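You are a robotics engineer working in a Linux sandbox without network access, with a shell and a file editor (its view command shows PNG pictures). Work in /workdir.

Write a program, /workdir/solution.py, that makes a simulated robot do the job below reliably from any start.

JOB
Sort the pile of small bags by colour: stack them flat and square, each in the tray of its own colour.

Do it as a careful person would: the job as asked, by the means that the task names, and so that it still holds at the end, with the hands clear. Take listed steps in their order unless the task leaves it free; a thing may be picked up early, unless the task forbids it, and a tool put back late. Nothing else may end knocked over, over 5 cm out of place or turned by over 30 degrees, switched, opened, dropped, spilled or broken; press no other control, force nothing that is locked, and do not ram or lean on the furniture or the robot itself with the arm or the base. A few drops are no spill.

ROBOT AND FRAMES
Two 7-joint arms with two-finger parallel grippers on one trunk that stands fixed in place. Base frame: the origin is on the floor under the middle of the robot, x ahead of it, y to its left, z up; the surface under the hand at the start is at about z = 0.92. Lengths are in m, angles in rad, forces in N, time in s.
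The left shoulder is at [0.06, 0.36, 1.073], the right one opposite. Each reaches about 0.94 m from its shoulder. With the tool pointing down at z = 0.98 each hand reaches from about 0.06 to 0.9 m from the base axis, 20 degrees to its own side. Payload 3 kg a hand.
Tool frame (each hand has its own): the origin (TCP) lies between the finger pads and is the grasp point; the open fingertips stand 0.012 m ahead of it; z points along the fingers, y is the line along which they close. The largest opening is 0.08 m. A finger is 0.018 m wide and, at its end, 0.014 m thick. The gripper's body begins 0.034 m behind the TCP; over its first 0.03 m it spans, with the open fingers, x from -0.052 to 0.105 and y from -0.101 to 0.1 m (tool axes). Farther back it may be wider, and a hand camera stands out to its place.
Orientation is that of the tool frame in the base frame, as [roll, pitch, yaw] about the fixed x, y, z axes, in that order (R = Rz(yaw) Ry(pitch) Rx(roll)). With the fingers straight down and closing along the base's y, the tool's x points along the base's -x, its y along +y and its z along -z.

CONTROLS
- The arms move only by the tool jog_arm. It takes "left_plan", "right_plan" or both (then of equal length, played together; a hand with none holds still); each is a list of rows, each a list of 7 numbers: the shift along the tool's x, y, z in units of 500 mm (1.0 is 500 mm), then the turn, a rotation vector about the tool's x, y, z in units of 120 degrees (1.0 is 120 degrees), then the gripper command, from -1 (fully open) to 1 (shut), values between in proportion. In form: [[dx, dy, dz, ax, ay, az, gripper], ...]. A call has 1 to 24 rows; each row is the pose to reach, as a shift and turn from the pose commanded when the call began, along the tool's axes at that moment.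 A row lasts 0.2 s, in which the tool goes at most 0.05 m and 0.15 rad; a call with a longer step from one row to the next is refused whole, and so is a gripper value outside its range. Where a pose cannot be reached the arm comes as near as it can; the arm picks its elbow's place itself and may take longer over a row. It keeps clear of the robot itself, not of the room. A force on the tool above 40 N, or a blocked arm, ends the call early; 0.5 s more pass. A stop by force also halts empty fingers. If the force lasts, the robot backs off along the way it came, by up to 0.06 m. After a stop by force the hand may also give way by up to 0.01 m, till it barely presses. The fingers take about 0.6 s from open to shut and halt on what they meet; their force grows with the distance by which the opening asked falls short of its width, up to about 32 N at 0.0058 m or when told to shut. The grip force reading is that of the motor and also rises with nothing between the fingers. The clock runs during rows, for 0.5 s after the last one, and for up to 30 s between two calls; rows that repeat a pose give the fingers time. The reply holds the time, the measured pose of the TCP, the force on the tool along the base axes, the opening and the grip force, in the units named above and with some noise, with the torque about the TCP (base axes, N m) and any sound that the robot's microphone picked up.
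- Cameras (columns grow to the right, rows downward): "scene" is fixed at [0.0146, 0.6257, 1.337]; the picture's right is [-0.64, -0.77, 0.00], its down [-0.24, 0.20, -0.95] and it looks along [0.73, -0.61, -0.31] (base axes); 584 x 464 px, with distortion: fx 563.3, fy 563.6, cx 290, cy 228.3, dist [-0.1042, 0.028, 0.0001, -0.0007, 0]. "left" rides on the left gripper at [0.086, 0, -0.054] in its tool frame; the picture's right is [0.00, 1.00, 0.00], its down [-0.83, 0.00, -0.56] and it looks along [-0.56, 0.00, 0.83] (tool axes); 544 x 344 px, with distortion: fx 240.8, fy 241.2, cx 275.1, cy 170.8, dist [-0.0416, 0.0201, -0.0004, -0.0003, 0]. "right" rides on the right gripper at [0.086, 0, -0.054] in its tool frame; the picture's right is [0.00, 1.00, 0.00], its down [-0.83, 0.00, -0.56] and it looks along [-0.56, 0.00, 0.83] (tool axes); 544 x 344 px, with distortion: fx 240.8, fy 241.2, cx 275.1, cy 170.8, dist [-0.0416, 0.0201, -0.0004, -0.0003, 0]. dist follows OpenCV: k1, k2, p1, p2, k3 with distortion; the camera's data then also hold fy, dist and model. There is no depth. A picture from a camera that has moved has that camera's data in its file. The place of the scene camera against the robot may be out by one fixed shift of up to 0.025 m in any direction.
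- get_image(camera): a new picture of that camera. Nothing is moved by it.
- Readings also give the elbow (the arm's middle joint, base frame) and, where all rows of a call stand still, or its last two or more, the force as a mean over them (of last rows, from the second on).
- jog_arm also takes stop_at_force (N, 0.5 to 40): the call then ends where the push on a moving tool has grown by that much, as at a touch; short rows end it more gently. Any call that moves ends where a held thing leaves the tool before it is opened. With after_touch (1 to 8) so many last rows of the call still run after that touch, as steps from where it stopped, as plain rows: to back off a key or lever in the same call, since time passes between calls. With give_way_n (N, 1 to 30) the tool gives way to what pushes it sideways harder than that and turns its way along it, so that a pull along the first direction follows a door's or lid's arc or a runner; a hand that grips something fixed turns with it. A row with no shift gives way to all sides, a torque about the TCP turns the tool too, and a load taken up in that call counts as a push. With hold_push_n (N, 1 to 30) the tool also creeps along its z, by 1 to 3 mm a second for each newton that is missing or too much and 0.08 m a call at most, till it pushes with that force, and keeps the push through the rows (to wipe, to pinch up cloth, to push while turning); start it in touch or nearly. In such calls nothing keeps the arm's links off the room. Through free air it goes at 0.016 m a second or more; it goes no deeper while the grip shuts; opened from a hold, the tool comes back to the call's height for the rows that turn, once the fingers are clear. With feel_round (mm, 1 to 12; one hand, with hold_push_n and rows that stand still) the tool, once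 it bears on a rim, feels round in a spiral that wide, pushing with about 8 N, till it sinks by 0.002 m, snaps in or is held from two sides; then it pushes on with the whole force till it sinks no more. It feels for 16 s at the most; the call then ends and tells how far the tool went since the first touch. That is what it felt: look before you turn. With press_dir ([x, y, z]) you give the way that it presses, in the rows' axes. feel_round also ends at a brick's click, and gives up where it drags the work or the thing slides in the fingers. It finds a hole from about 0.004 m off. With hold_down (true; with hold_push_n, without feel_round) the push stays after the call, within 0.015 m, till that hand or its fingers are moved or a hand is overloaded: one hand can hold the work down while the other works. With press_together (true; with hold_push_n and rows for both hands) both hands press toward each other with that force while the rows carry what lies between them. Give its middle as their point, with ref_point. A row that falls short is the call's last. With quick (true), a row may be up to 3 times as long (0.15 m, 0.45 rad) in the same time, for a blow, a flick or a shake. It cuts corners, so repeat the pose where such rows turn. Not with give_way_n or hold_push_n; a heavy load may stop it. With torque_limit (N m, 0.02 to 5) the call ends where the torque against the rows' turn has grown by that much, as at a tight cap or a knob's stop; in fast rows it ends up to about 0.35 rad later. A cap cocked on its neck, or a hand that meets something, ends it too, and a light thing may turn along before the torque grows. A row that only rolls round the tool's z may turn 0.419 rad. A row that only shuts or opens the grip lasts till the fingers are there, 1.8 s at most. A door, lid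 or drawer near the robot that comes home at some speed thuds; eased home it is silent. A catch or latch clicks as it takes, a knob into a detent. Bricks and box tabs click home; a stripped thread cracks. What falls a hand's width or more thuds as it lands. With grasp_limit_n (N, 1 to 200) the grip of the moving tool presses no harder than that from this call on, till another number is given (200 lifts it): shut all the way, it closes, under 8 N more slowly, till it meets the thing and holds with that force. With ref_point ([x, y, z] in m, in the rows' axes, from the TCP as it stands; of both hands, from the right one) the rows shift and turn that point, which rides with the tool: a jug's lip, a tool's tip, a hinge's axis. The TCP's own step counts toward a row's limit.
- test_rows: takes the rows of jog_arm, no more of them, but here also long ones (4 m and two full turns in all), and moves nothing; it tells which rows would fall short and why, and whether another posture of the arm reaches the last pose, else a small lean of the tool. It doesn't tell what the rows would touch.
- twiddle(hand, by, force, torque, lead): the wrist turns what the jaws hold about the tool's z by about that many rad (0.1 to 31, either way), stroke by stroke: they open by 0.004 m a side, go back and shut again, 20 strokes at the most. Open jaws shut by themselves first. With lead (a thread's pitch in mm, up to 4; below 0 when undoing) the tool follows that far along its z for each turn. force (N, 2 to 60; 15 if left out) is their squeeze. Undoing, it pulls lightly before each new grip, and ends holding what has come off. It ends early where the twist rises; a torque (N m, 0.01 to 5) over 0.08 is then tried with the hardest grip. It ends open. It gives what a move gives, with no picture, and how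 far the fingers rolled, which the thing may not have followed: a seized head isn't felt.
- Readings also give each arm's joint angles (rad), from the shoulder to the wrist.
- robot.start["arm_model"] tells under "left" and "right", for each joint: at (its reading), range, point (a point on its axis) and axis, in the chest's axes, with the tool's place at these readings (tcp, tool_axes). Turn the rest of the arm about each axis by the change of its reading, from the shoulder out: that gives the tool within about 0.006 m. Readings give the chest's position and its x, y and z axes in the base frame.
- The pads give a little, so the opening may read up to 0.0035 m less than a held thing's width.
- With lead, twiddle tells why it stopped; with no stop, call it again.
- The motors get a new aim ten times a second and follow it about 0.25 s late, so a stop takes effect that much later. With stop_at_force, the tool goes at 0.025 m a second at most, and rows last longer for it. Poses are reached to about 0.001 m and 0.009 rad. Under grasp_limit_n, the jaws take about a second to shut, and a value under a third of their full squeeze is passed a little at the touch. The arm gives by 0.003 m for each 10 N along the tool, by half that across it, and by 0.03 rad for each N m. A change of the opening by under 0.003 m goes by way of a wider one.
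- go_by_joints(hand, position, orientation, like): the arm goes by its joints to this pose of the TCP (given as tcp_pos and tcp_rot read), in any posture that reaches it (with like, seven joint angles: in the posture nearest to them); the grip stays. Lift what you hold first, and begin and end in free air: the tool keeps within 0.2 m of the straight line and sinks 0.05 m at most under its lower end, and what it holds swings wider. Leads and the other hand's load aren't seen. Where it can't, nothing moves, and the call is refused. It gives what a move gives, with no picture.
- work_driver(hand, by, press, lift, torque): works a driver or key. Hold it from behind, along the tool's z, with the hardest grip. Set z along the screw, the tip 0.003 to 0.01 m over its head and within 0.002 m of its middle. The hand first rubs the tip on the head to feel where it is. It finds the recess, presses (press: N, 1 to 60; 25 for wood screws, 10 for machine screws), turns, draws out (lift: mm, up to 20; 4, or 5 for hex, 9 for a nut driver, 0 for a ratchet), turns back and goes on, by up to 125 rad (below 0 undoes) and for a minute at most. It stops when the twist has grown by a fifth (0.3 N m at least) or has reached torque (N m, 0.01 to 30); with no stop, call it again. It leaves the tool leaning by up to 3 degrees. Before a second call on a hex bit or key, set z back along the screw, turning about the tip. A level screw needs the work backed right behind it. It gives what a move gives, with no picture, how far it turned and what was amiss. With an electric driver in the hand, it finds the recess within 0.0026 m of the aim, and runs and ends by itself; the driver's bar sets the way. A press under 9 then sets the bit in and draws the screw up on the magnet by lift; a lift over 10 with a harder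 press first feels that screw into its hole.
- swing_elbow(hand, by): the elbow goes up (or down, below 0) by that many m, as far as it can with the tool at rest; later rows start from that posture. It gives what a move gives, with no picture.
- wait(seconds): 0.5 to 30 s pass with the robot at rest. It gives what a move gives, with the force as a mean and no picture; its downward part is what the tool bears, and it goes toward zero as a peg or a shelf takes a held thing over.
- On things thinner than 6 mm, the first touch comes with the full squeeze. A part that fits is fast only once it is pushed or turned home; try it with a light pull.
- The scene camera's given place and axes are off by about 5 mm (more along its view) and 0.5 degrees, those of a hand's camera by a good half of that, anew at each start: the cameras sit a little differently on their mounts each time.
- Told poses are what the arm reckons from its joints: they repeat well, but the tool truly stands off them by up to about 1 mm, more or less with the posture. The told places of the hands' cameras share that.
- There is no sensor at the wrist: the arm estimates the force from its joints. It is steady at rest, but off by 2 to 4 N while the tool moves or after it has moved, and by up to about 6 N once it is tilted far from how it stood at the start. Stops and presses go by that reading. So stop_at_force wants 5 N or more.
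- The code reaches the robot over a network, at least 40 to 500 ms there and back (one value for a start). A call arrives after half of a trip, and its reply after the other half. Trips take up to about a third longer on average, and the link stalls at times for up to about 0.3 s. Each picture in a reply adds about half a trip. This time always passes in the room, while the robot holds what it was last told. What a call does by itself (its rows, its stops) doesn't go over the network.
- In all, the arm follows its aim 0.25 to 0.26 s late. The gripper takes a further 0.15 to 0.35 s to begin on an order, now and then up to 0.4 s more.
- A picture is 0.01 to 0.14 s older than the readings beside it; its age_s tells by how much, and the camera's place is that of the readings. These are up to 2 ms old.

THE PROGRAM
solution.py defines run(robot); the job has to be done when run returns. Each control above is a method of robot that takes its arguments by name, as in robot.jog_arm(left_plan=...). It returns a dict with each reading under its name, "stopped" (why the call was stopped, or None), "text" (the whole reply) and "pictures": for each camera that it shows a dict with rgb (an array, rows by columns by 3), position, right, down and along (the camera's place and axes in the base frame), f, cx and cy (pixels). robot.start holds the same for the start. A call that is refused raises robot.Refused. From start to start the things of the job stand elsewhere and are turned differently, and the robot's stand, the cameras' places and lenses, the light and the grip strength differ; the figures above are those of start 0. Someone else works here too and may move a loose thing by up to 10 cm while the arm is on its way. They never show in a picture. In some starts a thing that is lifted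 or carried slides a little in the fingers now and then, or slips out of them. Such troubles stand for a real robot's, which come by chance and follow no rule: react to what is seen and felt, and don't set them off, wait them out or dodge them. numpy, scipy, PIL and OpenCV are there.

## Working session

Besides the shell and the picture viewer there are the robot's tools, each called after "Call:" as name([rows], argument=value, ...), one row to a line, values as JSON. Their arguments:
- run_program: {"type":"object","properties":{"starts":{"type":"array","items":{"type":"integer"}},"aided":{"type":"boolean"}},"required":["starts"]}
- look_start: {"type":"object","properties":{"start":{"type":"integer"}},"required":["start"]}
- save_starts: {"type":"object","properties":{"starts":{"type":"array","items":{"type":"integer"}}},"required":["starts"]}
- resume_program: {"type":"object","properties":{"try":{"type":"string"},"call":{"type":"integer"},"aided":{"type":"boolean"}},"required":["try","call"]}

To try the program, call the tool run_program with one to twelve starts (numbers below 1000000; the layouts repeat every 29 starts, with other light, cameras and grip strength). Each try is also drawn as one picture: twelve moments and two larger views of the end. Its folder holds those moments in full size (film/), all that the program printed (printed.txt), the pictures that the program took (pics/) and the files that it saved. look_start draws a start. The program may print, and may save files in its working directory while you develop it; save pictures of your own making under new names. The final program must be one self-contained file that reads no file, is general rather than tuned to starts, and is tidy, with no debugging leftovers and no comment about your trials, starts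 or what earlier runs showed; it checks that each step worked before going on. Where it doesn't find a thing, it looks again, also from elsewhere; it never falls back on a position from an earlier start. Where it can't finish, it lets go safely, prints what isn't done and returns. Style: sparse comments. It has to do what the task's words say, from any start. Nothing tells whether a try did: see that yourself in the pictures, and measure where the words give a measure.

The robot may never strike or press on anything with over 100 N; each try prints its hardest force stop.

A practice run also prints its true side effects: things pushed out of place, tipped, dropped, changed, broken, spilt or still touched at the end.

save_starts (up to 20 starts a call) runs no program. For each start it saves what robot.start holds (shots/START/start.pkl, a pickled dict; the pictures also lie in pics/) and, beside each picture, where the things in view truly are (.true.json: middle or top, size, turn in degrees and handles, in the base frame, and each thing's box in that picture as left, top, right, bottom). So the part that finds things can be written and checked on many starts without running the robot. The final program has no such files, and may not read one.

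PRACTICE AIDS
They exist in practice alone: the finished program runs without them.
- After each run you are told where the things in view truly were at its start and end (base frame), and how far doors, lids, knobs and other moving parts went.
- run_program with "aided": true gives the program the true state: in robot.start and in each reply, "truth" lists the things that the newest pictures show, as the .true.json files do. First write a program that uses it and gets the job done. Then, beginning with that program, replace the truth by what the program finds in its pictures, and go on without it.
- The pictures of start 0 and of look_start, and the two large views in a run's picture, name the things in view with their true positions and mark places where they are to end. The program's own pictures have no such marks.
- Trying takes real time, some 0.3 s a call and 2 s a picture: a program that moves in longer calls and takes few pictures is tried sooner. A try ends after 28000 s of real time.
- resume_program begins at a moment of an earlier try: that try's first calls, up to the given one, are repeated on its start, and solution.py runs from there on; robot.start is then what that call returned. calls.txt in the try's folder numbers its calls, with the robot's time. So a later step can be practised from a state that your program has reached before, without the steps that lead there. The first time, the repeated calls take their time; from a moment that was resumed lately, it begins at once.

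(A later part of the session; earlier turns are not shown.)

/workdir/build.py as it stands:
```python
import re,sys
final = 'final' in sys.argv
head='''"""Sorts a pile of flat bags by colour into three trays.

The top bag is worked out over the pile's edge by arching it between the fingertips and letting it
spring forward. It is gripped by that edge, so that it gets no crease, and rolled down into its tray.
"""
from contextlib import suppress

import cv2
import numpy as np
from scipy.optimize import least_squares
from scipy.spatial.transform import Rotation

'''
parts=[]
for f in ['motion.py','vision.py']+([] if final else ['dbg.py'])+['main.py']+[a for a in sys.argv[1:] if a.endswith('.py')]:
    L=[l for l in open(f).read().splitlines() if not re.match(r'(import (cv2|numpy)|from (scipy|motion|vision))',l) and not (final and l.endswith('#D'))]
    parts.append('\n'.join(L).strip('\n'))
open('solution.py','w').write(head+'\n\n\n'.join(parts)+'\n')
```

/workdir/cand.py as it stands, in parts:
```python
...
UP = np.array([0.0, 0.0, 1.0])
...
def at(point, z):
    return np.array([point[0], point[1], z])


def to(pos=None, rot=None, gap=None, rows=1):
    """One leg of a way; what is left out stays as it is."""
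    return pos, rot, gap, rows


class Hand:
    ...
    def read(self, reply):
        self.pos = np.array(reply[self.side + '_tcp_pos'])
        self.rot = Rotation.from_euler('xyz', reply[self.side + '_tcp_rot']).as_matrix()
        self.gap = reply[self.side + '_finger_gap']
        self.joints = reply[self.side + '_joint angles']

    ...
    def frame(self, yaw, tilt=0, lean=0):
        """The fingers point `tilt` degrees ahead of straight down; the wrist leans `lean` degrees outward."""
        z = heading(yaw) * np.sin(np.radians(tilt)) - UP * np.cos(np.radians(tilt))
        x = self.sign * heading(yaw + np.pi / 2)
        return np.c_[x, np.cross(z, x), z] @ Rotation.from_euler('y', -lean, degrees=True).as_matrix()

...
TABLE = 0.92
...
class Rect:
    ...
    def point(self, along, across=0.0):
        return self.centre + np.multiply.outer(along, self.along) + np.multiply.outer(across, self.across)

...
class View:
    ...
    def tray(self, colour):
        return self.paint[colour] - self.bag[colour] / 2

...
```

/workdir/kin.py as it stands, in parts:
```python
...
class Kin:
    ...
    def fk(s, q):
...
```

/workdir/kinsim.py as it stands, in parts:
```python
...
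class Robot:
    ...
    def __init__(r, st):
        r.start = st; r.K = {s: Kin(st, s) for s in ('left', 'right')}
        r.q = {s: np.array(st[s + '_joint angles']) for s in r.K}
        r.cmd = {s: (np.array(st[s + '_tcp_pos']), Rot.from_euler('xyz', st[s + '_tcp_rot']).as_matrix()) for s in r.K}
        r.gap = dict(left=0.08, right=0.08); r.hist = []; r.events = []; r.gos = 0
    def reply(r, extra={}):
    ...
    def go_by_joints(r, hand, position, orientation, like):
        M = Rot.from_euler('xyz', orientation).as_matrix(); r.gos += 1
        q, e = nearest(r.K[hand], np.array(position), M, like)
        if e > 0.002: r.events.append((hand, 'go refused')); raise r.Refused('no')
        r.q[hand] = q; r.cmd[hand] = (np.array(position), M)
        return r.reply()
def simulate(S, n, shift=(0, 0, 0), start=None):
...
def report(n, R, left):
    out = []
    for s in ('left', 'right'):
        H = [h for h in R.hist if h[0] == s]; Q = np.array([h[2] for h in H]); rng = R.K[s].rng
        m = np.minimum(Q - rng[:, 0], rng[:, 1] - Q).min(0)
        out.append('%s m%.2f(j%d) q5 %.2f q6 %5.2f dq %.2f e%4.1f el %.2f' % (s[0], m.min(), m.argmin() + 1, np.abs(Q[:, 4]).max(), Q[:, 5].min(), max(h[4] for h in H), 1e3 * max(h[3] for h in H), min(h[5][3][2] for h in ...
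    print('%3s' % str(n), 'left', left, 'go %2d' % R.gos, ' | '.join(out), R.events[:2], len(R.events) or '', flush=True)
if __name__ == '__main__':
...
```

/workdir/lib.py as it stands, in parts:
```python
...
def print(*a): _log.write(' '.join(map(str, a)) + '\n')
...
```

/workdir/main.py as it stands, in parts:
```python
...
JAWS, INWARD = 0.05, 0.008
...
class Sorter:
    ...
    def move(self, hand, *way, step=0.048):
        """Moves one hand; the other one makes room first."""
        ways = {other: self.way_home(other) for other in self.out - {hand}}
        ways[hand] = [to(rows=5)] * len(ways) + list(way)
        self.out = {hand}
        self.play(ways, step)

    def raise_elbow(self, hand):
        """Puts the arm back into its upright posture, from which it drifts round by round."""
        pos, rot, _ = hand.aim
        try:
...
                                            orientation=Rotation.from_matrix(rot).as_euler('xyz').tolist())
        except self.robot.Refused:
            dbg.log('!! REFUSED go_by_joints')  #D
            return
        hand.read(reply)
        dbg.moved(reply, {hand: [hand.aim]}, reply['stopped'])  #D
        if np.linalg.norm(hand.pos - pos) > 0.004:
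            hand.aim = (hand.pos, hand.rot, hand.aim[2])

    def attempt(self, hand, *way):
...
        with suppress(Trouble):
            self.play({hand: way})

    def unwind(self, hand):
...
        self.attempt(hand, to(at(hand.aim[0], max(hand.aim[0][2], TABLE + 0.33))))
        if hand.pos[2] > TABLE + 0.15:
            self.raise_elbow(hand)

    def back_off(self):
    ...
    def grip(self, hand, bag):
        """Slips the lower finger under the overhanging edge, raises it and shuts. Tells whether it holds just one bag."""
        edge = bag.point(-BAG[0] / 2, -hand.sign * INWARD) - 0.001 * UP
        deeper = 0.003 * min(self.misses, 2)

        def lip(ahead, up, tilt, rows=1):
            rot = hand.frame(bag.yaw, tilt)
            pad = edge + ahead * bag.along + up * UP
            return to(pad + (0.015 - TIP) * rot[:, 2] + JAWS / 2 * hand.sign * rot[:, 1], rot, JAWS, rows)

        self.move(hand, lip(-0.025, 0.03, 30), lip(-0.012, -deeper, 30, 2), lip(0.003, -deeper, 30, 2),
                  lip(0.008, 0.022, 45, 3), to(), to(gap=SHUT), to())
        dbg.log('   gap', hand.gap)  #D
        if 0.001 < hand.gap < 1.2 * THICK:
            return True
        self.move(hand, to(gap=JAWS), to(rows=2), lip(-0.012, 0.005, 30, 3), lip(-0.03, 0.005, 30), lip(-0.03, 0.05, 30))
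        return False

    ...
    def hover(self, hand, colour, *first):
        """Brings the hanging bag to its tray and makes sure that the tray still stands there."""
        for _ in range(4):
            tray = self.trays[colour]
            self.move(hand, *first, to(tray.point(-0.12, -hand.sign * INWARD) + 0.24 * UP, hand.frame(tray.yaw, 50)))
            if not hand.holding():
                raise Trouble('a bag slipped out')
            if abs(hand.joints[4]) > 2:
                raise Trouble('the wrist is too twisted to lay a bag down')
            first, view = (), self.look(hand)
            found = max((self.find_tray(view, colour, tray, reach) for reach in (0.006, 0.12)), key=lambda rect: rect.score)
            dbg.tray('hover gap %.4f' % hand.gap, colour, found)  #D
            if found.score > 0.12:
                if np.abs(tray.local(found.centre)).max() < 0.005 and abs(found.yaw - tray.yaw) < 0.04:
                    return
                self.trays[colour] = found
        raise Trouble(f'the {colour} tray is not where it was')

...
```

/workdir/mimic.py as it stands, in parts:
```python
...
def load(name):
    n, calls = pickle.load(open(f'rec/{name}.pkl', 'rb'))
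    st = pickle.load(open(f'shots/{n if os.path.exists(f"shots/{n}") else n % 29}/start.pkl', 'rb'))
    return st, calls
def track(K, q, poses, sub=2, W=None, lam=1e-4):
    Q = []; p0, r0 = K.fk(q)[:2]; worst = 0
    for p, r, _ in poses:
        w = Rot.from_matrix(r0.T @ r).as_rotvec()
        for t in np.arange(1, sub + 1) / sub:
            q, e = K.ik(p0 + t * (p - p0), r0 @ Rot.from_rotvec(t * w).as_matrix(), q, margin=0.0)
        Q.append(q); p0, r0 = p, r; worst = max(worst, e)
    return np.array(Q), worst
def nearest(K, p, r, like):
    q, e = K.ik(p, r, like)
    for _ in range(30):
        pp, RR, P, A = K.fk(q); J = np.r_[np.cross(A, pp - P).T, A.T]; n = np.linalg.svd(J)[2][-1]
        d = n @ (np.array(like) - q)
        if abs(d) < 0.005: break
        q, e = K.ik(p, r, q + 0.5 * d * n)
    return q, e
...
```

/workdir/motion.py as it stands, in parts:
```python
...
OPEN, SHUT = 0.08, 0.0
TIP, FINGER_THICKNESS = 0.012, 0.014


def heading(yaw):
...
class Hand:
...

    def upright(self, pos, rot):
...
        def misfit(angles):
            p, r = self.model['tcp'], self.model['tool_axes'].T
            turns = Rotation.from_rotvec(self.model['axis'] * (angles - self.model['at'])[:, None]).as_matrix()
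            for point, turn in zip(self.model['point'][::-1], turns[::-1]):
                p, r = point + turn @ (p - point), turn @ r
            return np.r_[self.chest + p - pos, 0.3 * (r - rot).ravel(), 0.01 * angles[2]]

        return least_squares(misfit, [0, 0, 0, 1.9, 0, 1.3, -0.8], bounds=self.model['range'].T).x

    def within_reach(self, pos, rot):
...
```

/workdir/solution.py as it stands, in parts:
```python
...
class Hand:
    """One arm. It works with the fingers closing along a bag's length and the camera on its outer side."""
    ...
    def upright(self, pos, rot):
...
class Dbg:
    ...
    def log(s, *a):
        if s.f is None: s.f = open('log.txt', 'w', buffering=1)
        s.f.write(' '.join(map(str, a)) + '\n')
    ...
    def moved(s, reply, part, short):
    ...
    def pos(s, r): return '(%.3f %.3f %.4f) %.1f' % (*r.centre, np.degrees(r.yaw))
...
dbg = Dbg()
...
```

Call:
resume_program(try="028_start250", call=119)

```text
start 250: the program ran to its end; ended at 330 s after 6 calls; force stops 0; side effects: small blue is still touched; picture: runs/032_start250/film.png
truly, at the start (base frame, m): small blue bag middle [0.548, 0.22, 0.951], its own corners [[0.468, 0.326, 0.95], [0.421, 0.183, 0.95], [0.611, 0.12, 0.95], [0.658, 0.263, 0.95]], 100% lying open; small blue bag middle [0.55, 0.23, 0.957], its own corners [[0.472, 0.336, 0.957], [0.422, 0.195, 0.956], [0.611, 0.129, 0.956], [0.66, 0.271, 0.956]], 100% lying open; small blue bag middle [0.545, 0.218, 0.959], its own corners [[0.474, 0.33, 0.959], [0.415, 0.191, 0.958], [0.6, 0.114, 0.958], [0.658, 0.252, 0.958]], 100% lying open; small blue bag middle [0.548, 0.218, 0.967], its own corners [[0.475, 0.329, 0.967], [0.419, 0.19, 0.966], [0.604, 0.115, 0.966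], [0.66, 0.254, 0.966]], 100% lying open; small red bag middle [0.55, 0.233, 0.953], its own corners [[0.463, 0.334, 0.952], [0.425, 0.189, 0.952], [0.618, 0.137, 0.952], [0.657, 0.282, 0.952]], 100% lying open; small red bag middle [0.552, 0.228, 0.961], its own corners [[0.474, 0.335, 0.961], [0.424, 0.193, 0.96], [0.613, 0.128, 0.96], [0.663, 0.269, 0.96]], 100% lying open; small red bag middle [0.552, 0.231, 0.965], its own corners [[0.474, 0.338, 0.964], [0.424, 0.196, 0.965], [0.613, 0.13, 0.964], [0.663, 0.271, 0.964]], 100% lying open; small red bag middle [0.546, 0.219, 0.971], its own corners [[0.475, 0.331, 0.971], [0.415, 0.193, 0.971], [0.599, 0.114, 0.97], [0.659, 0.251, 0.97]], 100% lying open; small green bag middle [0.546, 0.222, 0.955], its own corners [[0.459, 0.322, 0.954], [0.421, 0.177, 0.954], [0.614, 0.126, 0.954], [0.652, 0.271, 0.954]], 100% lying open; small green bag middle [0.548, 0.218, 0.963], its own corners [[0.46, 0.318, 0.963], [0.423, 0.173, 0.962], [0.617, 0.123, 0.962], [0.654, 0.268, 0.962]], 100% lying open; small green bag middle [0.554, 0.227, 0.969], its own corners [[0.482, 0.339, 0.969], [0.424, 0.201, 0.969], [0.608, 0.123, 0.968], [0.666, 0.261, 0.968]], 100% lying open; blue tray middle [0.827, 0.126, 0.928], turned -90.0 degrees; red tray middle [0.828, -0.074, 0.928], turned -91.0 degrees; green tray middle [0.827, 0.313, 0.928], turned -90.0 degrees; flask cup middle [0.7, -0.23, 1.152], turned -70.0 degrees; vacuum flask middle [0.7, -0.23, 1.046], turned -70.0 degrees
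truly, at the end (base frame, m): small blue bag middle [0.552, 0.219, 0.951], its own corners [[0.471, 0.324, 0.951], [0.424, 0.181, 0.951], [0.615, 0.12, 0.95], [0.661, 0.262, 0.95]], 100% lying open; small blue bag middle [0.554, 0.229, 0.957], its own corners [[0.474, 0.335, 0.957], [0.426, 0.193, 0.957], [0.615, 0.128, 0.957], [0.664, 0.27, 0.956]], 100% lying open; small blue bag middle [0.705, 0.144, 1.073], its own corners [[0.674, 0.222, 1.175], [0.665, 0.073, 1.174], [0.719, 0.068, 0.986], [0.723, 0.217, 0.983]], 33% lying open; small blue bag middle [0.834, 0.128, 0.925], its own corners [[0.725, 0.204, 0.925], [0.725, 0.054, 0.925], [0.925, 0.053, 0.925], [0.925, 0.203, 0.925]], 100% lying open; small red bag middle [0.553, 0.232, 0.953], its own corners [[0.466, 0.332, 0.953], [0.428, 0.187, 0.953], [0.622, 0.137, 0.952], [0.66, 0.282, 0.952]], 100% lying open; small red bag middle [0.836, -0.074, 0.929], its own corners [[0.726, 0.001, 0.929], [0.726, -0.149, 0.929], [0.926, -0.149, 0.929], [0.926, 0.001, 0.929]], 100% lying open; small green bag middle [0.549, 0.221, 0.955], its own corners [[0.462, 0.321, 0.955], [0.424, 0.175, 0.955], [0.618, 0.125, 0.954], [0.655, 0.271, 0.955]], 100% lying open; small green bag middle [0.835, 0.312, 0.927], its own corners [[0.724, 0.385, 0.927], [0.727, 0.235, 0.927], [0.927, 0.239, 0.927], [0.924, 0.389, 0.927]], 100% lying open; small green bag middle [0.835, 0.312, 0.925], its own corners [[0.726, 0.388, 0.925], [0.725, 0.238, 0.925], [0.925, 0.236, 0.925], [0.926, 0.386, 0.925]], 100% lying open; blue tray middle [0.827, 0.126, 0.928], turned -90.0 degrees; red tray middle [0.828, -0.074, 0.928], turned -91.0 degrees; green tray middle [0.827, 0.313, 0.928], turned -90.0 degrees; flat brown box middle [0.541, 0.227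, 0.935], turned -109.0 degrees; flask cup middle [0.7, -0.23, 1.152], turned -70.0 degrees; vacuum flask middle [0.7, -0.23, 1.046], turned -70.0 degrees; mug middle [0.68, -0.36, 0.967], turned -120.0 degrees
same [ 0.31 -0.03  0.    2.14 -0.84  0.25 -0.59] REFUSED it found no way there; nothing moved
up [ 0.35 -0.1   0.    2.04 -0.58  0.4  -0.85] REFUSED it found no way there; nothing moved
back [ 0.35 -0.58 -0.    2.56 -0.63  0.37 -0.79] REFUSED it found no way there; nothing moved
any [ 0.35 -0.1   0.    2.04 -0.58  0.4  -0.85] REFUSED it found no way there; nothing moved
then [ 0.19 -0.67 -0.    2.71 -0.39  0.25 -1.11] REFUSED it found no way there; nothing moved
then [ 0.34  0.04  0.    1.99 -0.71  0.33 -0.71] REFUSED it found no way there; nothing moved
```

```bash
cd /workdir && cat > flip.py <<'EOF'
import numpy as np
from mimic import *
st, calls = load('028_start250'); K = Kin(st, 'left')
c = [c for k, t, c in calls if k == 'jog' and 'hover' in t][-1]['left']
Q, e = track(K, np.array([-0.333, -0.354, 0.325, 3.03, -0.857, -0.471, -0.969]), c)
for q, p in zip(Q, c): print(p[0], q)
g = [c for k, t, c in calls if k == 'jog' and 'grip' in t][-1]['left']
import solution as S
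h = S.Hand('left', st)
prev = [c for k, t, c in calls if k == 'jog' and 'inch' in t][-1]['left'][-1]
for d in (-0.6, -0.4, -0.2, 0, 0.2, 0.4, 0.6):
    q = h.upright(prev[0], prev[1]); q, _ = nearest(K, prev[0], prev[1], q + np.array([d, 0, -d, 0, 0, 0, 0]))
    Q, e = track(K, q, g + c); print(d, 'start', q, 'grip', Q[len(g) - 1], 'end', Q[-1], '%.3f' % e)
EOF
python3 flip.py
```

```text
[0.46 0.24 1.04] [-0.19 -0.42  0.14  2.93 -1.11 -0.38 -0.74]
[0.47 0.24 1.08] [ 0.03 -0.44 -0.08  2.79 -1.46 -0.28 -0.41]
[0.49 0.23 1.12] [-0.23 -0.4   0.2   2.51 -2.01 -0.39  0.27]
[0.51 0.22 1.16] [-0.42 -0.39  0.4   2.32 -2.19 -0.5   0.53]
[0.55 0.2  1.16] [-0.65 -0.31  0.71  2.15 -2.35 -0.46  0.82]
[0.59 0.18 1.16] [-1.1  -0.28  1.21  1.96 -2.53 -0.46  1.14]
[0.63 0.16 1.17] [-1.52 -0.4   1.59  1.77 -2.49 -0.52  1.26]
[0.67 0.14 1.17] [-1.87 -0.45  2.    1.5  -2.8  -0.58  1.66]
[0.71 0.12 1.17] [-1.99 -0.53  2.12  1.36 -2.86 -0.58  1.82]
-0.6 start [-0.34 -0.32  0.52  2.3   0.18  1.13 -1.9 ] grip [ 1.12 -0.47 -0.62  3.04  0.82 -0.46 -2.39] end [-1.44 -0.48  1.72  2.02  0.39  0.24 -1.4 ] 0.000
-0.4 start [-0.16 -0.3   0.35  2.31  0.11  1.12 -1.85] grip [ 1.12 -0.47 -0.62  3.04  0.82 -0.46 -2.39] end [-1.44 -0.48  1.72  2.02  0.39  0.24 -1.4 ] 0.000
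-0.2 start [ 0.02 -0.28  0.18  2.31  0.06  1.11 -1.81] grip [ 1.12 -0.47 -0.62  3.04  0.82 -0.46 -2.39] end [-1.44 -0.48  1.72  2.02  0.39  0.24 -1.4 ] 0.000
0 start [ 0.22 -0.28 -0.    2.31  0.    1.11 -1.76] grip [ 1.12 -0.47 -0.62  3.04  0.82 -0.46 -2.39] end [-1.44 -0.48  1.72  2.02  0.39  0.24 -1.4 ] 0.000
0.2 start [ 0.41 -0.28 -0.18  2.31 -0.06  1.11 -1.72] grip [-0.28 -0.35  0.28  3.04 -0.82 -0.46 -1.  ] end [ 0.84  0.1  -0.51  1.98 -0.76  0.32 -0.58] 0.000
0.4 start [ 0.6  -0.3  -0.35  2.31 -0.11  1.12 -1.67] grip [-0.28 -0.35  0.28  3.04 -0.82 -0.46 -1.  ] end [ 0.84  0.1  -0.51  1.98 -0.76  0.32 -0.58] 0.000
0.6 start [ 0.78 -0.32 -0.52  2.3  -0.18  1.13 -1.62] grip [-0.28 -0.35  0.28  3.04 -0.82 -0.46 -1.  ] end [ 0.84  0.1  -0.51  1.98 -0.76  0.32 -0.58] 0.000
```

```bash
cd /workdir && grep -n "raise_elbow" -A0 main.py && sed -n '/def raise_elbow/,/def back_off/p' main.py && python3 - <<'EOF'
import re
def sub(f, pairs):
    s = open(f).read()
    for a, b in pairs:
        assert s.count(a) == 1, (f, a, s.count(a))
        s = s.replace(a, b)
    open(f, 'w').write(s)
s = open('main.py').read()
a, b = s.index('    def raise_elbow'), s.index('    def attempt')
s = s[:a] + '''    def by_joints(self, hand, pos, rot):
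        """Goes to a pose in the upright posture, from which the arm drifts on straight ways. Tells whether it could."""
        try:
            reply = self.robot.go_by_joints(hand=hand.side, position=pos.tolist(), like=hand.upright(pos, rot).tolist(),
                                            orientation=Rotation.from_matrix(rot).as_euler('xyz').tolist())
        except self.robot.Refused:
            dbg.log('!! REFUSED go_by_joints', hand.joints)  #D
            return False
        hand.read(reply)
        dbg.moved(reply, {hand: [(pos, rot)]}, reply['stopped'])  #D
        arrived = np.linalg.norm(hand.pos - pos) < 0.004
        hand.aim = (pos, rot, hand.aim[2]) if arrived else (hand.pos, hand.rot, hand.aim[2])
        return arrived

    def raise_elbow(self, hand):
        return self.by_joints(hand, *hand.aim[:2])

''' + s[b:]
open('main.py', 'w').write(s)
sub('main.py', [
('''        """Lifts the hand into free air and frees its joints there."""
''', '''        """Lifts the hand into free air and frees its joints there, or else over the pile."""
'''),
('''        if hand.pos[2] > TABLE + 0.15:
            self.raise_elbow(hand)
''', '''        if hand.pos[2] > TABLE + 0.14 and not self.raise_elbow(hand) and self.pile:
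            self.attempt(hand, to(at(self.pile.point(-0.04), hand.pos[2])))
            self.raise_elbow(hand)
'''),
('''            self.move(hand, *first, to(tray.point(-0.12, -hand.sign * INWARD) + 0.24 * UP, hand.frame(tray.yaw, 50)))
''', '''            pos, rot = tray.point(-0.12, -hand.sign * INWARD) + 0.24 * UP, hand.frame(tray.yaw, 50)
            if first and hand.joints[5] < 0:  # a wrist that is bent backward may twist round on a straight way
                self.move(hand, *first)
                self.by_joints(hand, pos + 0.03 * UP, rot)
                first = ()
            self.move(hand, *first, to(pos, rot))
'''),
])
sub('kinsim.py', [
("""        r.q[hand] = q; r.cmd[hand]""", """        P = np.array([r.K[hand].fk(r.q[hand] + t * (q - r.q[hand]))[0] for t in np.linspace(0, 1, 21)])
        r.sink = max(r.sink, min(P[0, 2], P[-1, 2]) - P[:, 2].min()); r.dev = max(r.dev, np.linalg.norm(P - np.linspace(P[0], P[-1], 21), axis=1).max())
        r.q[hand] = q; r.cmd[hand]"""),
("r.gos = 0", "r.gos = 0; r.sink = r.dev = 0"),
("'go %2d' % R.gos,", "'go %2d sink %2.0f dev %2.0f' % (R.gos, R.sink * 1e3, R.dev * 1e3),"),
])
EOF
python3 build.py final && cp solution.py cand.py && (python3 kinsim.py cand $(seq 0 14) > s1.txt & python3 kinsim.py cand $(seq 15 28) > s2.txt; wait); cat s1.txt s2.txt | cut -c1-220
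```

```text
66:    def raise_elbow(self, hand):
--
89:            self.raise_elbow(hand)
--
173:                self.raise_elbow(hand)
--
294:            self.raise_elbow(hand)
    def raise_elbow(self, hand):
        """Puts the arm back into its upright posture, from which it drifts round by round."""
        pos, rot, _ = hand.aim
        try:
            reply = self.robot.go_by_joints(hand=hand.side, position=pos.tolist(), like=hand.upright(pos, rot).tolist(),
                                            orientation=Rotation.from_matrix(rot).as_euler('xyz').tolist())
        except self.robot.Refused:
            dbg.log('!! REFUSED go_by_joints')  #D
            return
        hand.read(reply)
        dbg.moved(reply, {hand: [hand.aim]}, reply['stopped'])  #D
        if np.linalg.norm(hand.pos - pos) > 0.004:
            hand.aim = (hand.pos, hand.rot, hand.aim[2])

    def attempt(self, hand, *way):
        """Moves a hand as far as it gets."""
        with suppress(Trouble):
            self.play({hand: way})

    def unwind(self, hand):
        """Lifts the hand into free air and frees its joints there."""
        self.attempt(hand, to(at(hand.aim[0], max(hand.aim[0][2], TABLE + 0.33))))
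        if hand.pos[2] > TABLE + 0.15:
            self.raise_elbow(hand)

    def back_off(self):
  0 left 0 go 11 sink 139 dev 141 l m0.22(j4) q5 1.47 q6  0.07 dq 0.35 e 0.3 el 1.23 | r m0.79(j6) q5 1.04 q6  0.22 dq 0.34 e 0.2 el 1.27 [] 
  1 left 0 go  6 sink  3 dev  3 l m0.55(j4) q5 1.48 q6  0.26 dq 0.39 e 0.3 el 1.27 | r m0.55(j4) q5 1.30 q6  0.10 dq 0.34 e 0.4 el 1.26 [] 
  2 left 0 go  4 sink  3 dev 30 l m0.09(j4) q5 0.80 q6 -0.39 dq 0.28 e 0.2 el 1.29 | r m0.73(j6) q5 1.00 q6  0.16 dq 0.29 e 0.2 el 1.23 [] 
  3 left 0 go  8 sink  4 dev 53 l m0.00(j4) q5 0.94 q6 -0.28 dq 0.37 e 0.3 el 1.29 | r m0.72(j6) q5 1.06 q6  0.15 dq 0.27 e 0.3 el 1.32 [] 
  4 left 0 go  8 sink  1 dev  2 l m0.40(j4) q5 1.25 q6  0.34 dq 0.35 e 0.3 el 1.27 | r m0.49(j4) q5 1.47 q6  0.12 dq 0.36 e 0.3 el 1.26 [] 
  5 left 0 go 11 sink  1 dev 37 l m0.57(j4) q5 1.02 q6  0.17 dq 0.35 e 0.2 el 1.23 | r m0.18(j6) q5 0.93 q6 -0.39 dq 0.89 e 0.3 el 1.28 [] 
  6 left 0 go 13 sink 18 dev 25 l m0.56(j4) q5 1.02 q6  0.25 dq 0.30 e 0.2 el 1.29 | r m0.14(j6) q5 1.96 q6 -0.44 dq 0.75 e 0.3 el 1.23 [] 
  7 left 0 go 13 sink  7 dev 50 l m0.00(j4) q5 0.92 q6 -0.36 dq 0.46 e 0.3 el 1.28 | r m0.79(j4) q5 0.87 q6  0.32 dq 0.29 e 0.2 el 1.24 [] 
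  8 left 0 go 11 sink  2 dev 44 l m0.14(j4) q5 1.51 q6 -0.17 dq 0.33 e 0.3 el 1.23 | r m0.75(j4) q5 1.16 q6  0.23 dq 0.27 e 0.2 el 1.28 [] 
  9 left 0 go  7 sink  4 dev  4 l m0.46(j4) q5 1.14 q6  0.19 dq 0.31 e 0.4 el 1.23 | r m0.47(j4) q5 1.65 q6  0.22 dq 0.39 e 0.3 el 1.28 [] 
 10 left 0 go  6 sink  4 dev  4 l m0.38(j4) q5 1.58 q6  0.16 dq 0.42 e 0.2 el 1.27 | r m0.63(j4) q5 1.22 q6  0.12 dq 0.30 e 0.4 el 1.26 [] 
 11 left 0 go 14 sink  0 dev 29 l m0.15(j4) q5 1.67 q6 -0.27 dq 0.34 e 0.3 el 1.28 | r m0.69(j4) q5 1.09 q6  0.20 dq 0.27 e 0.3 el 1.32 [] 
 12 left 0 go  8 sink 151 dev 153 l m0.25(j4) q5 1.45 q6  0.14 dq 0.48 e 0.3 el 1.26 | r m0.54(j4) q5 1.45 q6  0.16 dq 0.36 e 0.3 el 1.32 [] 
 13 left 0 go  8 sink  5 dev 32 l m0.02(j4) q5 0.86 q6 -0.34 dq 0.28 e 0.3 el 1.26 | r m0.79(j4) q5 0.99 q6  0.29 dq 0.28 e 0.3 el 1.26 [] 
 14 left 0 go 13 sink  6 dev 28 l m0.00(j4) q5 0.84 q6 -0.42 dq 0.32 e 0.3 el 1.28 | r m0.58(j4) q5 0.80 q6  0.35 dq 0.38 e 0.3 el 1.21 [] 
 15 left 0 go  8 sink  1 dev 24 l m0.28(j4) q5 1.32 q6  0.13 dq 0.32 e 0.3 el 1.27 | r m0.49(j4) q5 1.44 q6  0.15 dq 0.35 e 0.3 el 1.33 [] 
 16 left 0 go  8 sink  2 dev 50 l m0.00(j4) q5 0.87 q6 -0.41 dq 0.32 e 0.3 el 1.28 | r m0.77(j4) q5 0.99 q6  0.37 dq 0.28 e 0.3 el 1.25 [] 
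 17 left 0 go  7 sink  1 dev  1 l m0.29(j4) q5 1.53 q6  0.20 dq 0.40 e 0.3 el 1.28 | r m0.71(j4) q5 1.24 q6  0.17 dq 0.28 e 0.4 el 1.23 [] 
 18 left 0 go 13 sink  3 dev 45 l m0.00(j4) q5 1.34 q6 -0.49 dq 0.64 e 0.3 el 1.28 | r m0.79(j4) q5 0.87 q6  0.35 dq 0.28 e 0.3 el 1.26 [] 
 19 left 0 go 11 sink  3 dev 34 l m0.14(j4) q5 1.83 q6 -0.29 dq 0.46 e 0.3 el 1.23 | r m0.77(j4) q5 1.13 q6  0.23 dq 0.27 e 0.3 el 1.28 [] 
 20 left 0 go  9 sink  1 dev  6 l m0.22(j4) q5 1.39 q6  0.04 dq 0.36 e 0.3 el 1.23 | r m0.67(j4) q5 1.29 q6  0.24 dq 0.30 e 0.3 el 1.28 [] 
 21 left 0 go  7 sink  1 dev 12 l m0.29(j4) q5 1.24 q6  0.13 dq 0.34 e 0.3 el 1.28 | r m0.56(j4) q5 1.41 q6  0.16 dq 0.34 e 0.3 el 1.32 [] 
 22 left 0 go  7 sink  0 dev 19 l m0.30(j4) q5 1.27 q6  0.12 dq 0.32 e 0.3 el 1.27 | r m0.41(j4) q5 1.33 q6  0.19 dq 0.30 e 0.3 el 1.32 [] 
 23 left 0 go 11 sink 14 dev 19 l m0.46(j4) q5 1.06 q6  0.10 dq 0.59 e 0.3 el 1.27 | r m0.32(j6) q5 1.49 q6 -0.25 dq 0.56 e 0.2 el 1.25 [] 
 24 left 0 go  9 sink  2 dev 76 l m0.00(j4) q5 0.95 q6 -0.22 dq 0.55 e 0.4 el 1.29 | r m0.72(j6) q5 1.09 q6  0.14 dq 0.27 e 0.2 el 1.32 [] 
 25 left 0 go 12 sink  1 dev 159 l m0.58(j4) q5 1.03 q6  0.17 dq 0.36 e 0.2 el 1.23 | r m0.00(j6) q5 2.07 q6 -0.58 dq 0.98 e 0.3 el 1.29 [] 
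 26 left 0 go 12 sink  0 dev 22 l m0.58(j4) q5 1.07 q6  0.09 dq 0.27 e 0.3 el 1.28 | r m0.13(j4) q5 0.88 q6 -0.39 dq 0.29 e 0.3 el 1.32 [] 
 27 left 0 go  8 sink  4 dev 46 l m0.00(j4) q5 0.94 q6 -0.43 dq 0.35 e 0.3 el 1.29 | r m0.71(j6) q5 1.07 q6  0.13 dq 0.27 e 0.2 el 1.31 [] 
 28 left 0 go  8 sink  0 dev 11 l m0.21(j4) q5 1.28 q6  0.07 dq 0.34 e 0.3 el 1.28 | r m0.58(j4) q5 1.28 q6  0.17 dq 0.30 e 0.2 el 1.32 [] 
```

```bash
cd /workdir && cat > det.py <<'EOF'
import sys, itertools, numpy as np, kinsim, cand as S
n, side = int(sys.argv[1]), sys.argv[2]
old = kinsim.Robot.go_by_joints
def go(r, hand, **kw):
    q = r.q[hand]; r.sink = r.dev = 0; out = old(r, hand, **kw)
    r.hist.append((hand, 'GO %.0f %.0f' % (r.sink * 1e3, r.dev * 1e3), r.q[hand], 0, 0, None)); return out
kinsim.Robot.go_by_joints = go
R, _ = kinsim.simulate(S, n)
G = [(t, list(g)) for t, g in itertools.groupby([h for h in R.hist if h[0] == side], key=lambda h: h[1])]
for t, g in G[int(sys.argv[3]):int(sys.argv[4])]:
    Q = np.array([h[2] for h in g]); print('%-10s' % t, Q[-1], 'q5max %.2f q6min %.2f dq %.2f' % (np.abs(Q[:, 4]).max(), Q[:, 5].min(), max(h[4] for h in g)))
EOF
python3 det.py 25 right 2 26; echo; python3 det.py 0 left 4 24
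```

```text
inspect    [-0.07  0.38  0.46  1.61 -0.52  0.96 -0.94] q5max 0.52 q6min 0.28 dq 0.23
top_bag    [-0.08  0.02  0.71  1.94 -0.01  1.18 -1.48] q5max 0.44 q6min 0.97 dq 0.10
GO 1 1     [ 0.62  0.01  0.    1.94 -0.    1.18 -1.49] q5max 0.00 q6min 1.18 dq 0.00
inch       [ 0.62  0.01  0.    1.94 -0.    1.18 -1.49] q5max 0.02 q6min 0.90 dq 0.16
grip       [-0.68 -0.37  1.19  2.67 -0.93 -0.35 -0.47] q5max 1.03 q6min -0.35 dq 0.56
hover      [ 0.69 -0.24 -0.08  2.41 -0.61  0.12 -0.93] q5max 1.16 q6min -0.25 dq 0.49
GO 0 16    [ 0.29  0.02  0.    2.   -0.72  0.36 -0.68] q5max 0.72 q6min 0.36 dq 0.00
hover      [ 0.29  0.05 -0.01  2.03 -0.82  0.31 -0.59] q5max 0.82 q6min 0.31 dq 0.10
lay        [ 0.14  0.43  0.14  1.85 -0.51  0.41 -0.87] q5max 0.80 q6min 0.27 dq 0.15
inspect    [ 0.15  0.35  0.2   1.62 -0.4   0.93 -1.  ] q5max 0.52 q6min 0.39 dq 0.27
top_bag    [ 0.21  0.02  0.42  1.95 -0.01  1.18 -1.49] q5max 0.34 q6min 0.95 dq 0.09
GO 0 0     [ 0.62  0.02  0.    1.95 -0.    1.18 -1.49] q5max 0.00 q6min 1.18 dq 0.00
top_bag    [ 0.69  0.02 -0.07  1.96  0.    1.17 -1.49] q5max 0.27 q6min 1.17 dq 0.10
inch       [ 0.69  0.02 -0.06  1.96  0.    1.17 -1.49] q5max 0.03 q6min 0.89 dq 0.17
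grip       [-0.72 -0.32  1.24  2.69 -0.85 -0.38 -0.62] q5max 1.00 q6min -0.38 dq 0.77
hover      [ 0.85 -0.23 -0.22  2.42 -0.61  0.09 -0.99] q5max 1.24 q6min -0.30 dq 0.73
GO 0 17    [ 0.29  0.02  0.    2.   -0.72  0.36 -0.68] q5max 0.72 q6min 0.36 dq 0.00
hover      [ 0.29  0.05 -0.01  2.03 -0.82  0.31 -0.59] q5max 0.82 q6min 0.31 dq 0.10
lay        [ 0.14  0.43  0.14  1.85 -0.51  0.41 -0.87] q5max 0.80 q6min 0.28 dq 0.15
inspect    [ 0.15  0.35  0.2   1.62 -0.4   0.92 -1.  ] q5max 0.52 q6min 0.39 dq 0.27
top_bag    [ 0.21  0.02  0.42  1.96 -0.01  1.16 -1.48] q5max 0.34 q6min 0.95 dq 0.09
GO 0 0     [ 0.62  0.02  0.    1.96 -0.    1.16 -1.49] q5max 0.00 q6min 1.16 dq 0.00
top_bag    [ 0.69  0.02 -0.07  1.96  0.    1.16 -1.49] q5max 0.27 q6min 1.16 dq 0.10
inch       [ 0.69  0.02 -0.07  1.96  0.    1.16 -1.49] q5max 0.03 q6min 0.88 dq 0.17

top_bag    [ 0.26 -0.2   0.01  2.19  0.    1.15 -1.03] q5max 0.31 q6min 1.15 dq 0.12
inch       [ 0.25 -0.2   0.02  2.19  0.    1.15 -1.03] q5max 0.12 q6min 0.84 dq 0.14
take       [ 0.13 -0.6  -0.26  2.16 -0.15  1.56 -1.38] q5max 0.15 q6min 1.23 dq 0.11
top_bag    [ 0.29 -0.2  -0.02  2.2  -0.    1.15 -1.02] q5max 0.15 q6min 1.15 dq 0.10
inch       [ 0.27 -0.2  -0.    2.2  -0.    1.15 -1.03] q5max 0.12 q6min 0.83 dq 0.14
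grip       [-0.28 -0.42  0.68  2.75 -1.13  0.25  0.2 ] q5max 1.13 q6min 0.25 dq 0.26
hover      [-0.05 -0.02  0.16  2.15 -0.57  0.16 -0.93] q5max 1.03 q6min 0.16 dq 0.24
lay        [-0.13  0.39  0.27  1.94 -0.48  0.34 -1.05] q5max 0.66 q6min 0.16 dq 0.15
inspect    [-0.12  0.29  0.33  1.74 -0.39  0.85 -1.14] q5max 0.47 q6min 0.32 dq 0.27
top_bag    [-0.12 -0.22  0.37  2.2   0.09  1.15 -1.09] q5max 0.30 q6min 0.90 dq 0.11
GO 0 2     [ 0.27 -0.2   0.    2.2   0.    1.14 -1.03] q5max 0.00 q6min 1.14 dq 0.00
inch       [ 0.25 -0.2   0.02  2.2   0.    1.14 -1.03] q5max 0.12 q6min 0.83 dq 0.14
grip       [-0.22 -0.36  0.65  2.7  -1.18  0.32  0.26] q5max 1.18 q6min 0.32 dq 0.28
hover      [-0.04  0.17  0.51  1.86 -0.99  0.49 -0.4 ] q5max 1.07 q6min 0.34 dq 0.16
lay        [-0.05  0.6   0.55  1.65 -0.88  0.62 -0.58] q5max 1.11 q6min 0.50 dq 0.17
inspect    [-0.02  0.55  0.63  1.41 -0.68  1.11 -0.79] q5max 0.87 q6min 0.60 dq 0.27
top_bag    [-0.41 -0.25  0.64  2.2   0.16  1.15 -1.15] q5max 0.57 q6min 1.04 dq 0.18
GO 0 7     [ 0.27 -0.2   0.    2.2   0.    1.14 -1.03] q5max 0.00 q6min 1.14 dq 0.00
inch       [ 0.25 -0.2   0.02  2.2   0.    1.14 -1.03] q5max 0.13 q6min 0.82 dq 0.14
take       [ 0.13 -0.6  -0.27  2.16 -0.15  1.56 -1.38] q5max 0.15 q6min 1.22 dq 0.11
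```

```bash
cd /workdir && cat > mc.py <<'EOF'
import sys, io, contextlib, importlib, numpy as np, kinsim
S = importlib.import_module(sys.argv[1]); rng = np.random.default_rng(int(sys.argv[2])); N = int(sys.argv[3]); bad = 0
crit = [2, 3, 5, 6, 7, 13, 14, 16, 18, 23, 24, 25, 26, 27, 11, 19, 8]
for i in range(N):
    n = crit[i % len(crit)]; sh = np.r_[rng.uniform(-0.015, 0.015, 2), rng.uniform(-0.1, 0.1)]
    with contextlib.redirect_stdout(io.StringIO()): R, left = kinsim.simulate(S, n, sh)
    if left or R.events: bad += 1; print(n, sh.round(3), 'left', left, len(R.events), R.events[:2], flush=True)
print('runs', N, 'with events', bad)
EOF
time (python3 mc.py cand 1 85 > s1.txt & python3 mc.py cand 2 85 > s2.txt; wait); cat s1.txt s2.txt | cut -c1-230
```

```text
5 [ 0.01 -0.    0.01] left 0 1 [('right', 'grip', 'mid', [-0.61, -0.11, 1.38, 2.41, 2.2, 0.05, -3.65])]
25 [0.01 0.   0.08] left 0 1 [('right', 'grip', 'mid', [-0.51, -0.11, 1.32, 2.42, 2.18, 0.06, -3.65])]
18 [-0.01  0.01  0.08] left 0 2 [('left', 'hover', 'SHORT', [2.86, -0.34, -2.19, 1.7, 1.92, -0.58, -3.41]), ('left', 'attempt', 'SHORT', [2.86, -0.24, -2.23, 1.58, 2.17, -0.58, -3.65])]
18 [-0.01 -0.01 -0.04] left 0 5 [('left', 'hover', 'SHORT', [2.39, -0.34, -1.95, 1.75, 2.0, -0.58, -3.65]), ('left', 'attempt', 'SHORT', [2.23, -0.27, -1.79, 1.71, 2.02, -0.58, -3.65])]
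25 [0.01 0.   0.08] left 0 1 [('right', 'grip', 'mid', [-0.5, -0.11, 1.31, 2.42, 2.18, 0.06, -3.65])]
25 [ 0.01 -0.01  0.07] left 0 1 [('right', 'grip', 'mid', [-0.48, -0.11, 1.28, 2.42, 2.17, 0.06, -3.65])]
14 [-0.01  0.   -0.07] left 0 1 [('right', 'hover', 'mid', [1.19, 0.26, -0.82, 1.86, -0.52, 0.35, -0.68])]
18 [-0.01 -0.01 -0.06] left 0 8 [('left', 'hover', 'SHORT', [2.86, -0.34, -2.19, 1.7, 1.92, -0.58, -3.41]), ('left', 'attempt', 'SHORT', [2.86, -0.24, -2.23, 1.58, 2.16, -0.58, -3.65])]
runs 85 with events 8
18 [-0.01  0.01 -0.01] left 0 5 [('left', 'hover', 'SHORT', [2.39, -0.34, -1.95, 1.75, 2.0, -0.58, -3.65]), ('left', 'attempt', 'SHORT', [2.23, -0.27, -1.79, 1.71, 2.02, -0.58, -3.65])]
19 [ 0.   -0.01 -0.07] left 0 2 [('left', 'hover', 'SHORT', [-1.99, -0.59, 2.36, 1.18, -2.86, -0.58, 2.08]), ('left', 'attempt', 'SHORT', [-1.88, -0.5, 2.24, 1.18, -2.86, -0.58, 2.08])]
27 [-0.01  0.01  0.03] left 0 6 [('left', 'hover', 'SHORT', [1.55, -0.62, -0.67, 2.42, 1.94, -0.58, -3.65]), ('left', 'attempt', 'SHORT', [1.41, -0.6, -0.5, 2.32, 2.0, -0.58, -3.65])]
5 [ 0.01 -0.01  0.03] left 0 1 [('right', 'grip', 'mid', [-0.54, -0.09, 1.3, 2.41, 2.15, 0.06, -3.65])]
18 [-0.01 -0.01 -0.07] left 0 2 [('left', 'hover', 'SHORT', [1.45, -0.64, -0.72, 2.42, 1.91, -0.58, -3.65]), ('left', 'hover', 'SHORT', [1.4, -0.59, -0.7, 2.4, 1.95, -0.58, -3.65])]
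runs 85 with events 5
real	3m25.830s
user	6m46.831s
sys	0m0.612s
```

```bash
cd /workdir && cp main.py main_v28a.py && cp motion.py motion_v28a.py && sed -n '/def grip/,/def slider/p' main.py && python3 - <<'EOF'
def sub(f, pairs):
    s = open(f).read()
    for a, b in pairs:
        assert s.count(a) == 1, (f, a, s.count(a))
        s = s.replace(a, b)
    open(f, 'w').write(s)
sub('motion.py', [
('''    def upright(self, pos, rot):
        """The joint angles for this pose with the elbow straight up."""
''', '''    def posture(self, pos, rot):
        """The joint angles for this pose: the elbow up, but far enough aside to keep the wrist bent."""
'''),
('''0.01 * angles[2]]

        return least_squares(misfit, [0, 0, 0, 1.9, 0, 1.3, -0.8], bounds=self.model['range'].T).x
''', '''0.003 * angles[2], 0.03 * min(angles[5] - BEND, 0)]

        low, high = self.model['range'].T + [[0.05], [-0.05]]
        low[4], high[4] = -2.4, 0.3
        return least_squares(misfit, [0, 0, 0, 1.9, -1.5, 1.3, 0], bounds=(low, high)).x
'''),
("TIP, FINGER_THICKNESS = 0.012, 0.014\n", "TIP, FINGER_THICKNESS = 0.012, 0.014\nBEND = 0.45  # a straighter wrist may twist round to the end of its range\n"),
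])
sub('main.py', [
("hand.upright(pos, rot)", "hand.posture(pos, rot)"),
('''            pos, rot = tray.point(-0.12, -hand.sign * INWARD) + 0.24 * UP, hand.frame(tray.yaw, 50)
            if first and hand.joints[5] < 0:  # a wrist that is bent backward may twist round on a straight way
                self.move(hand, *first)
                self.by_joints(hand, pos + 0.03 * UP, rot)
                first = ()
            self.move(hand, *first, to(pos, rot))
''', '''            self.move(hand, *first, to(tray.point(-0.12, -hand.sign * INWARD) + 0.24 * UP, hand.frame(tray.yaw, 50)))
'''),
('''        self.move(hand, lip(-0.025, 0.03, 30), lip(-0.012''', '''        self.by_joints(hand, *lip(0, 0.1, 45)[:2])
        self.move(hand, lip(-0.025, 0.03, 30), lip(-0.012'''),
])
EOF
python3 build.py final && cp solution.py cand.py && (python3 kinsim.py cand $(seq 0 14) > s1.txt & python3 kinsim.py cand $(seq 15 28) > s2.txt; wait); cat s1.txt s2.txt | cut -c1-220
```

```text
    def grip(self, hand, bag):
        """Slips the lower finger under the overhanging edge, raises it and shuts. Tells whether it holds just one bag."""
        edge = bag.point(-BAG[0] / 2, -hand.sign * INWARD) - 0.001 * UP
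        deeper = 0.003 * min(self.misses, 2)

        def lip(ahead, up, tilt, rows=1):
            rot = hand.frame(bag.yaw, tilt)
            pad = edge + ahead * bag.along + up * UP
            return to(pad + (0.015 - TIP) * rot[:, 2] + JAWS / 2 * hand.sign * rot[:, 1], rot, JAWS, rows)

        self.move(hand, lip(-0.025, 0.03, 30), lip(-0.012, -deeper, 30, 2), lip(0.003, -deeper, 30, 2),
                  lip(0.008, 0.022, 45, 3), to(), to(gap=SHUT), to())
        dbg.log('   gap', hand.gap)  #D
        if 0.001 < hand.gap < 1.2 * THICK:
            return True
        self.move(hand, to(gap=JAWS), to(rows=2), lip(-0.012, 0.005, 30, 3), lip(-0.03, 0.005, 30), lip(-0.03, 0.05, 30))
        return False

    def slider(self, colour):
  0 left 0 go 17 sink  9 dev 61 l m0.22(j4) q5 1.42 q6  0.12 dq 0.40 e 0.4 el 1.26 | r m0.82(j4) q5 1.28 q6  0.30 dq 0.30 e 0.2 el 1.27 [] 
  1 left 0 go 16 sink  3 dev 58 l m0.55(j4) q5 1.44 q6  0.21 dq 0.29 e 0.3 el 1.26 | r m0.55(j4) q5 1.31 q6  0.10 dq 0.35 e 0.4 el 1.26 [] 
  2 left 0 go 15 sink  4 dev 108 l m0.09(j1) q5 2.03 q6  0.19 dq 0.60 e 0.3 el 1.25 | r m0.74(j6) q5 1.00 q6  0.16 dq 0.29 e 0.2 el 1.23 [] 
  3 left 0 go 13 sink  4 dev 62 l m0.00(j4) q5 1.85 q6  0.07 dq 0.27 e 0.3 el 1.28 | r m0.71(j6) q5 1.06 q6  0.14 dq 0.27 e 0.3 el 1.32 [] 
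  4 left 0 go 13 sink  1 dev 42 l m0.40(j4) q5 1.31 q6  0.30 dq 0.28 e 0.3 el 1.27 | r m0.49(j4) q5 1.47 q6  0.12 dq 0.28 e 0.3 el 1.26 [] 
  5 left 0 go 16 sink  4 dev 163 l m0.57(j4) q5 1.04 q6  0.16 dq 0.36 e 0.2 el 1.23 | r m0.09(j1) q5 2.00 q6  0.18 dq 0.36 e 0.3 el 1.24 [] 
  6 left 0 go 23 sink 18 dev 429 l m0.56(j4) q5 1.04 q6  0.22 dq 0.33 e 0.2 el 1.28 | r m0.00(j1) q5 2.27 q6  0.04 dq 0.48 e71.2 el 1.03 [('right', 'lay', 'mid', [2.75, -1.47, -1.48, 1.51, -1.94, 1.44, -0.44]), ('right',
  7 left 0 go 22 sink  7 dev 70 l m0.00(j4) q5 1.93 q6  0.09 dq 0.66 e 0.3 el 1.27 | r m0.79(j4) q5 1.00 q6  0.35 dq 0.28 e 0.2 el 1.24 [] 
  8 left 0 go 12 sink  2 dev 55 l m0.14(j4) q5 1.69 q6  0.15 dq 0.29 e 0.2 el 1.23 | r m0.75(j4) q5 1.16 q6  0.22 dq 0.27 e 0.2 el 1.28 [] 
  9 left 0 go 14 sink  4 dev 127 l m0.46(j4) q5 1.19 q6  0.16 dq 0.29 e 0.2 el 1.23 | r m0.00(j1) q5 1.52 q6 -0.02 dq 0.34 e 0.2 el 1.26 [] 
 10 left 0 go 13 sink  1 dev 62 l m0.38(j4) q5 1.63 q6  0.24 dq 0.28 e 0.2 el 1.26 | r m0.63(j4) q5 1.22 q6  0.12 dq 0.31 e 0.2 el 1.26 [] 
 11 left 0 go 13 sink  2 dev 65 l m0.16(j4) q5 1.78 q6  0.06 dq 0.31 e 0.3 el 1.28 | r m0.69(j4) q5 1.09 q6  0.16 dq 0.27 e 0.3 el 1.31 [] 
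 12 left 0 go 12 sink  3 dev 42 l m0.25(j4) q5 1.26 q6  0.07 dq 0.27 e 0.3 el 1.28 | r m0.54(j4) q5 1.45 q6  0.14 dq 0.27 e 0.3 el 1.32 [] 
 13 left 0 go 19 sink  5 dev 75 l m0.05(j4) q5 1.96 q6  0.11 dq 0.59 e 0.3 el 1.25 | r m0.79(j4) q5 1.03 q6  0.30 dq 0.28 e 0.3 el 1.26 [] 
 14 left 0 go 24 sink  6 dev 98 l m0.04(j4) q5 2.06 q6  0.10 dq 0.88 e 0.3 el 1.27 | r m0.56(j4) q5 0.90 q6  0.39 dq 0.39 e 0.3 el 1.21 [] 
 15 left 0 go 12 sink  1 dev 39 l m0.28(j4) q5 1.27 q6  0.07 dq 0.27 e 0.2 el 1.28 | r m0.49(j4) q5 1.45 q6  0.12 dq 0.27 e 0.3 el 1.32 [] 
 16 left 0 go 19 sink  3 dev 85 l m0.01(j4) q5 2.03 q6  0.10 dq 0.85 e 0.3 el 1.27 | r m0.77(j4) q5 0.96 q6  0.38 dq 0.28 e 0.3 el 1.25 [] 
 17 left 0 go 12 sink  1 dev 53 l m0.29(j4) q5 1.60 q6  0.20 dq 0.27 e 0.3 el 1.28 | r m0.71(j4) q5 1.23 q6  0.16 dq 0.29 e 0.3 el 1.23 [] 
 18 left 0 go 24 sink  3 dev 95 l m0.00(j4) q5 2.05 q6  0.17 dq 0.71 e 0.3 el 1.27 | r m0.79(j4) q5 0.93 q6  0.38 dq 0.28 e 0.3 el 1.26 [] 
 19 left 0 go 13 sink  3 dev 67 l m0.14(j4) q5 1.83 q6  0.15 dq 0.33 e 0.3 el 1.23 | r m0.77(j4) q5 1.10 q6  0.22 dq 0.27 e 0.2 el 1.28 [] 
 20 left 0 go 12 sink  1 dev 39 l m0.22(j4) q5 1.48 q6  0.16 dq 0.29 e 0.3 el 1.24 | r m0.67(j4) q5 1.28 q6  0.22 dq 0.27 e 0.3 el 1.28 [] 
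 21 left 0 go 12 sink  1 dev 38 l m0.29(j4) q5 1.33 q6  0.08 dq 0.27 e 0.4 el 1.28 | r m0.56(j4) q5 1.41 q6  0.14 dq 0.27 e 0.3 el 1.32 [] 
 22 left 0 go 11 sink  0 dev 32 l m0.30(j4) q5 1.27 q6  0.07 dq 0.27 e 0.2 el 1.28 | r m0.41(j4) q5 1.41 q6  0.14 dq 0.27 e 0.2 el 1.32 [] 
 23 left 0 go 22 sink 84 dev 103 l m0.46(j4) q5 1.12 q6  0.09 dq 0.61 e 0.3 el 1.28 | r m0.64(j4) q5 1.83 q6  0.12 dq 0.33 e 0.3 el 1.22 [] 
 24 left 0 go 14 sink  2 dev 218 l m0.00(j4) q5 1.74 q6  0.07 dq 0.55 e 0.3 el 1.28 | r m0.45(j3) q5 1.07 q6  0.13 dq 0.31 e 0.2 el 1.23 [] 
 25 left 0 go 17 sink  3 dev 149 l m0.58(j4) q5 1.05 q6  0.16 dq 0.36 e 0.2 el 1.23 | r m0.11(j1) q5 2.01 q6  0.17 dq 0.43 e 0.3 el 1.25 [] 
 26 left 0 go 17 sink  3 dev 95 l m0.58(j4) q5 1.12 q6  0.07 dq 0.27 e 0.2 el 1.28 | r m0.14(j4) q5 2.04 q6  0.11 dq 0.48 e 0.3 el 1.29 [] 
 27 left 0 go 19 sink  4 dev 100 l m0.04(j4) q5 2.05 q6  0.06 dq 0.58 e 0.3 el 1.27 | r m0.72(j6) q5 1.04 q6  0.14 dq 0.27 e 0.3 el 1.31 [] 
 28 left 0 go 11 sink  0 dev 36 l m0.21(j4) q5 1.43 q6  0.08 dq 0.27 e 0.2 el 1.28 | r m0.58(j4) q5 1.29 q6  0.14 dq 0.27 e 0.2 el 1.32 [] 
```

```bash
cd /workdir && cp main_v28a.py main.py && cp motion_v28a.py motion.py && python3 build.py j1.py && python3 -c "import solution"
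```

```text
(no output)
```

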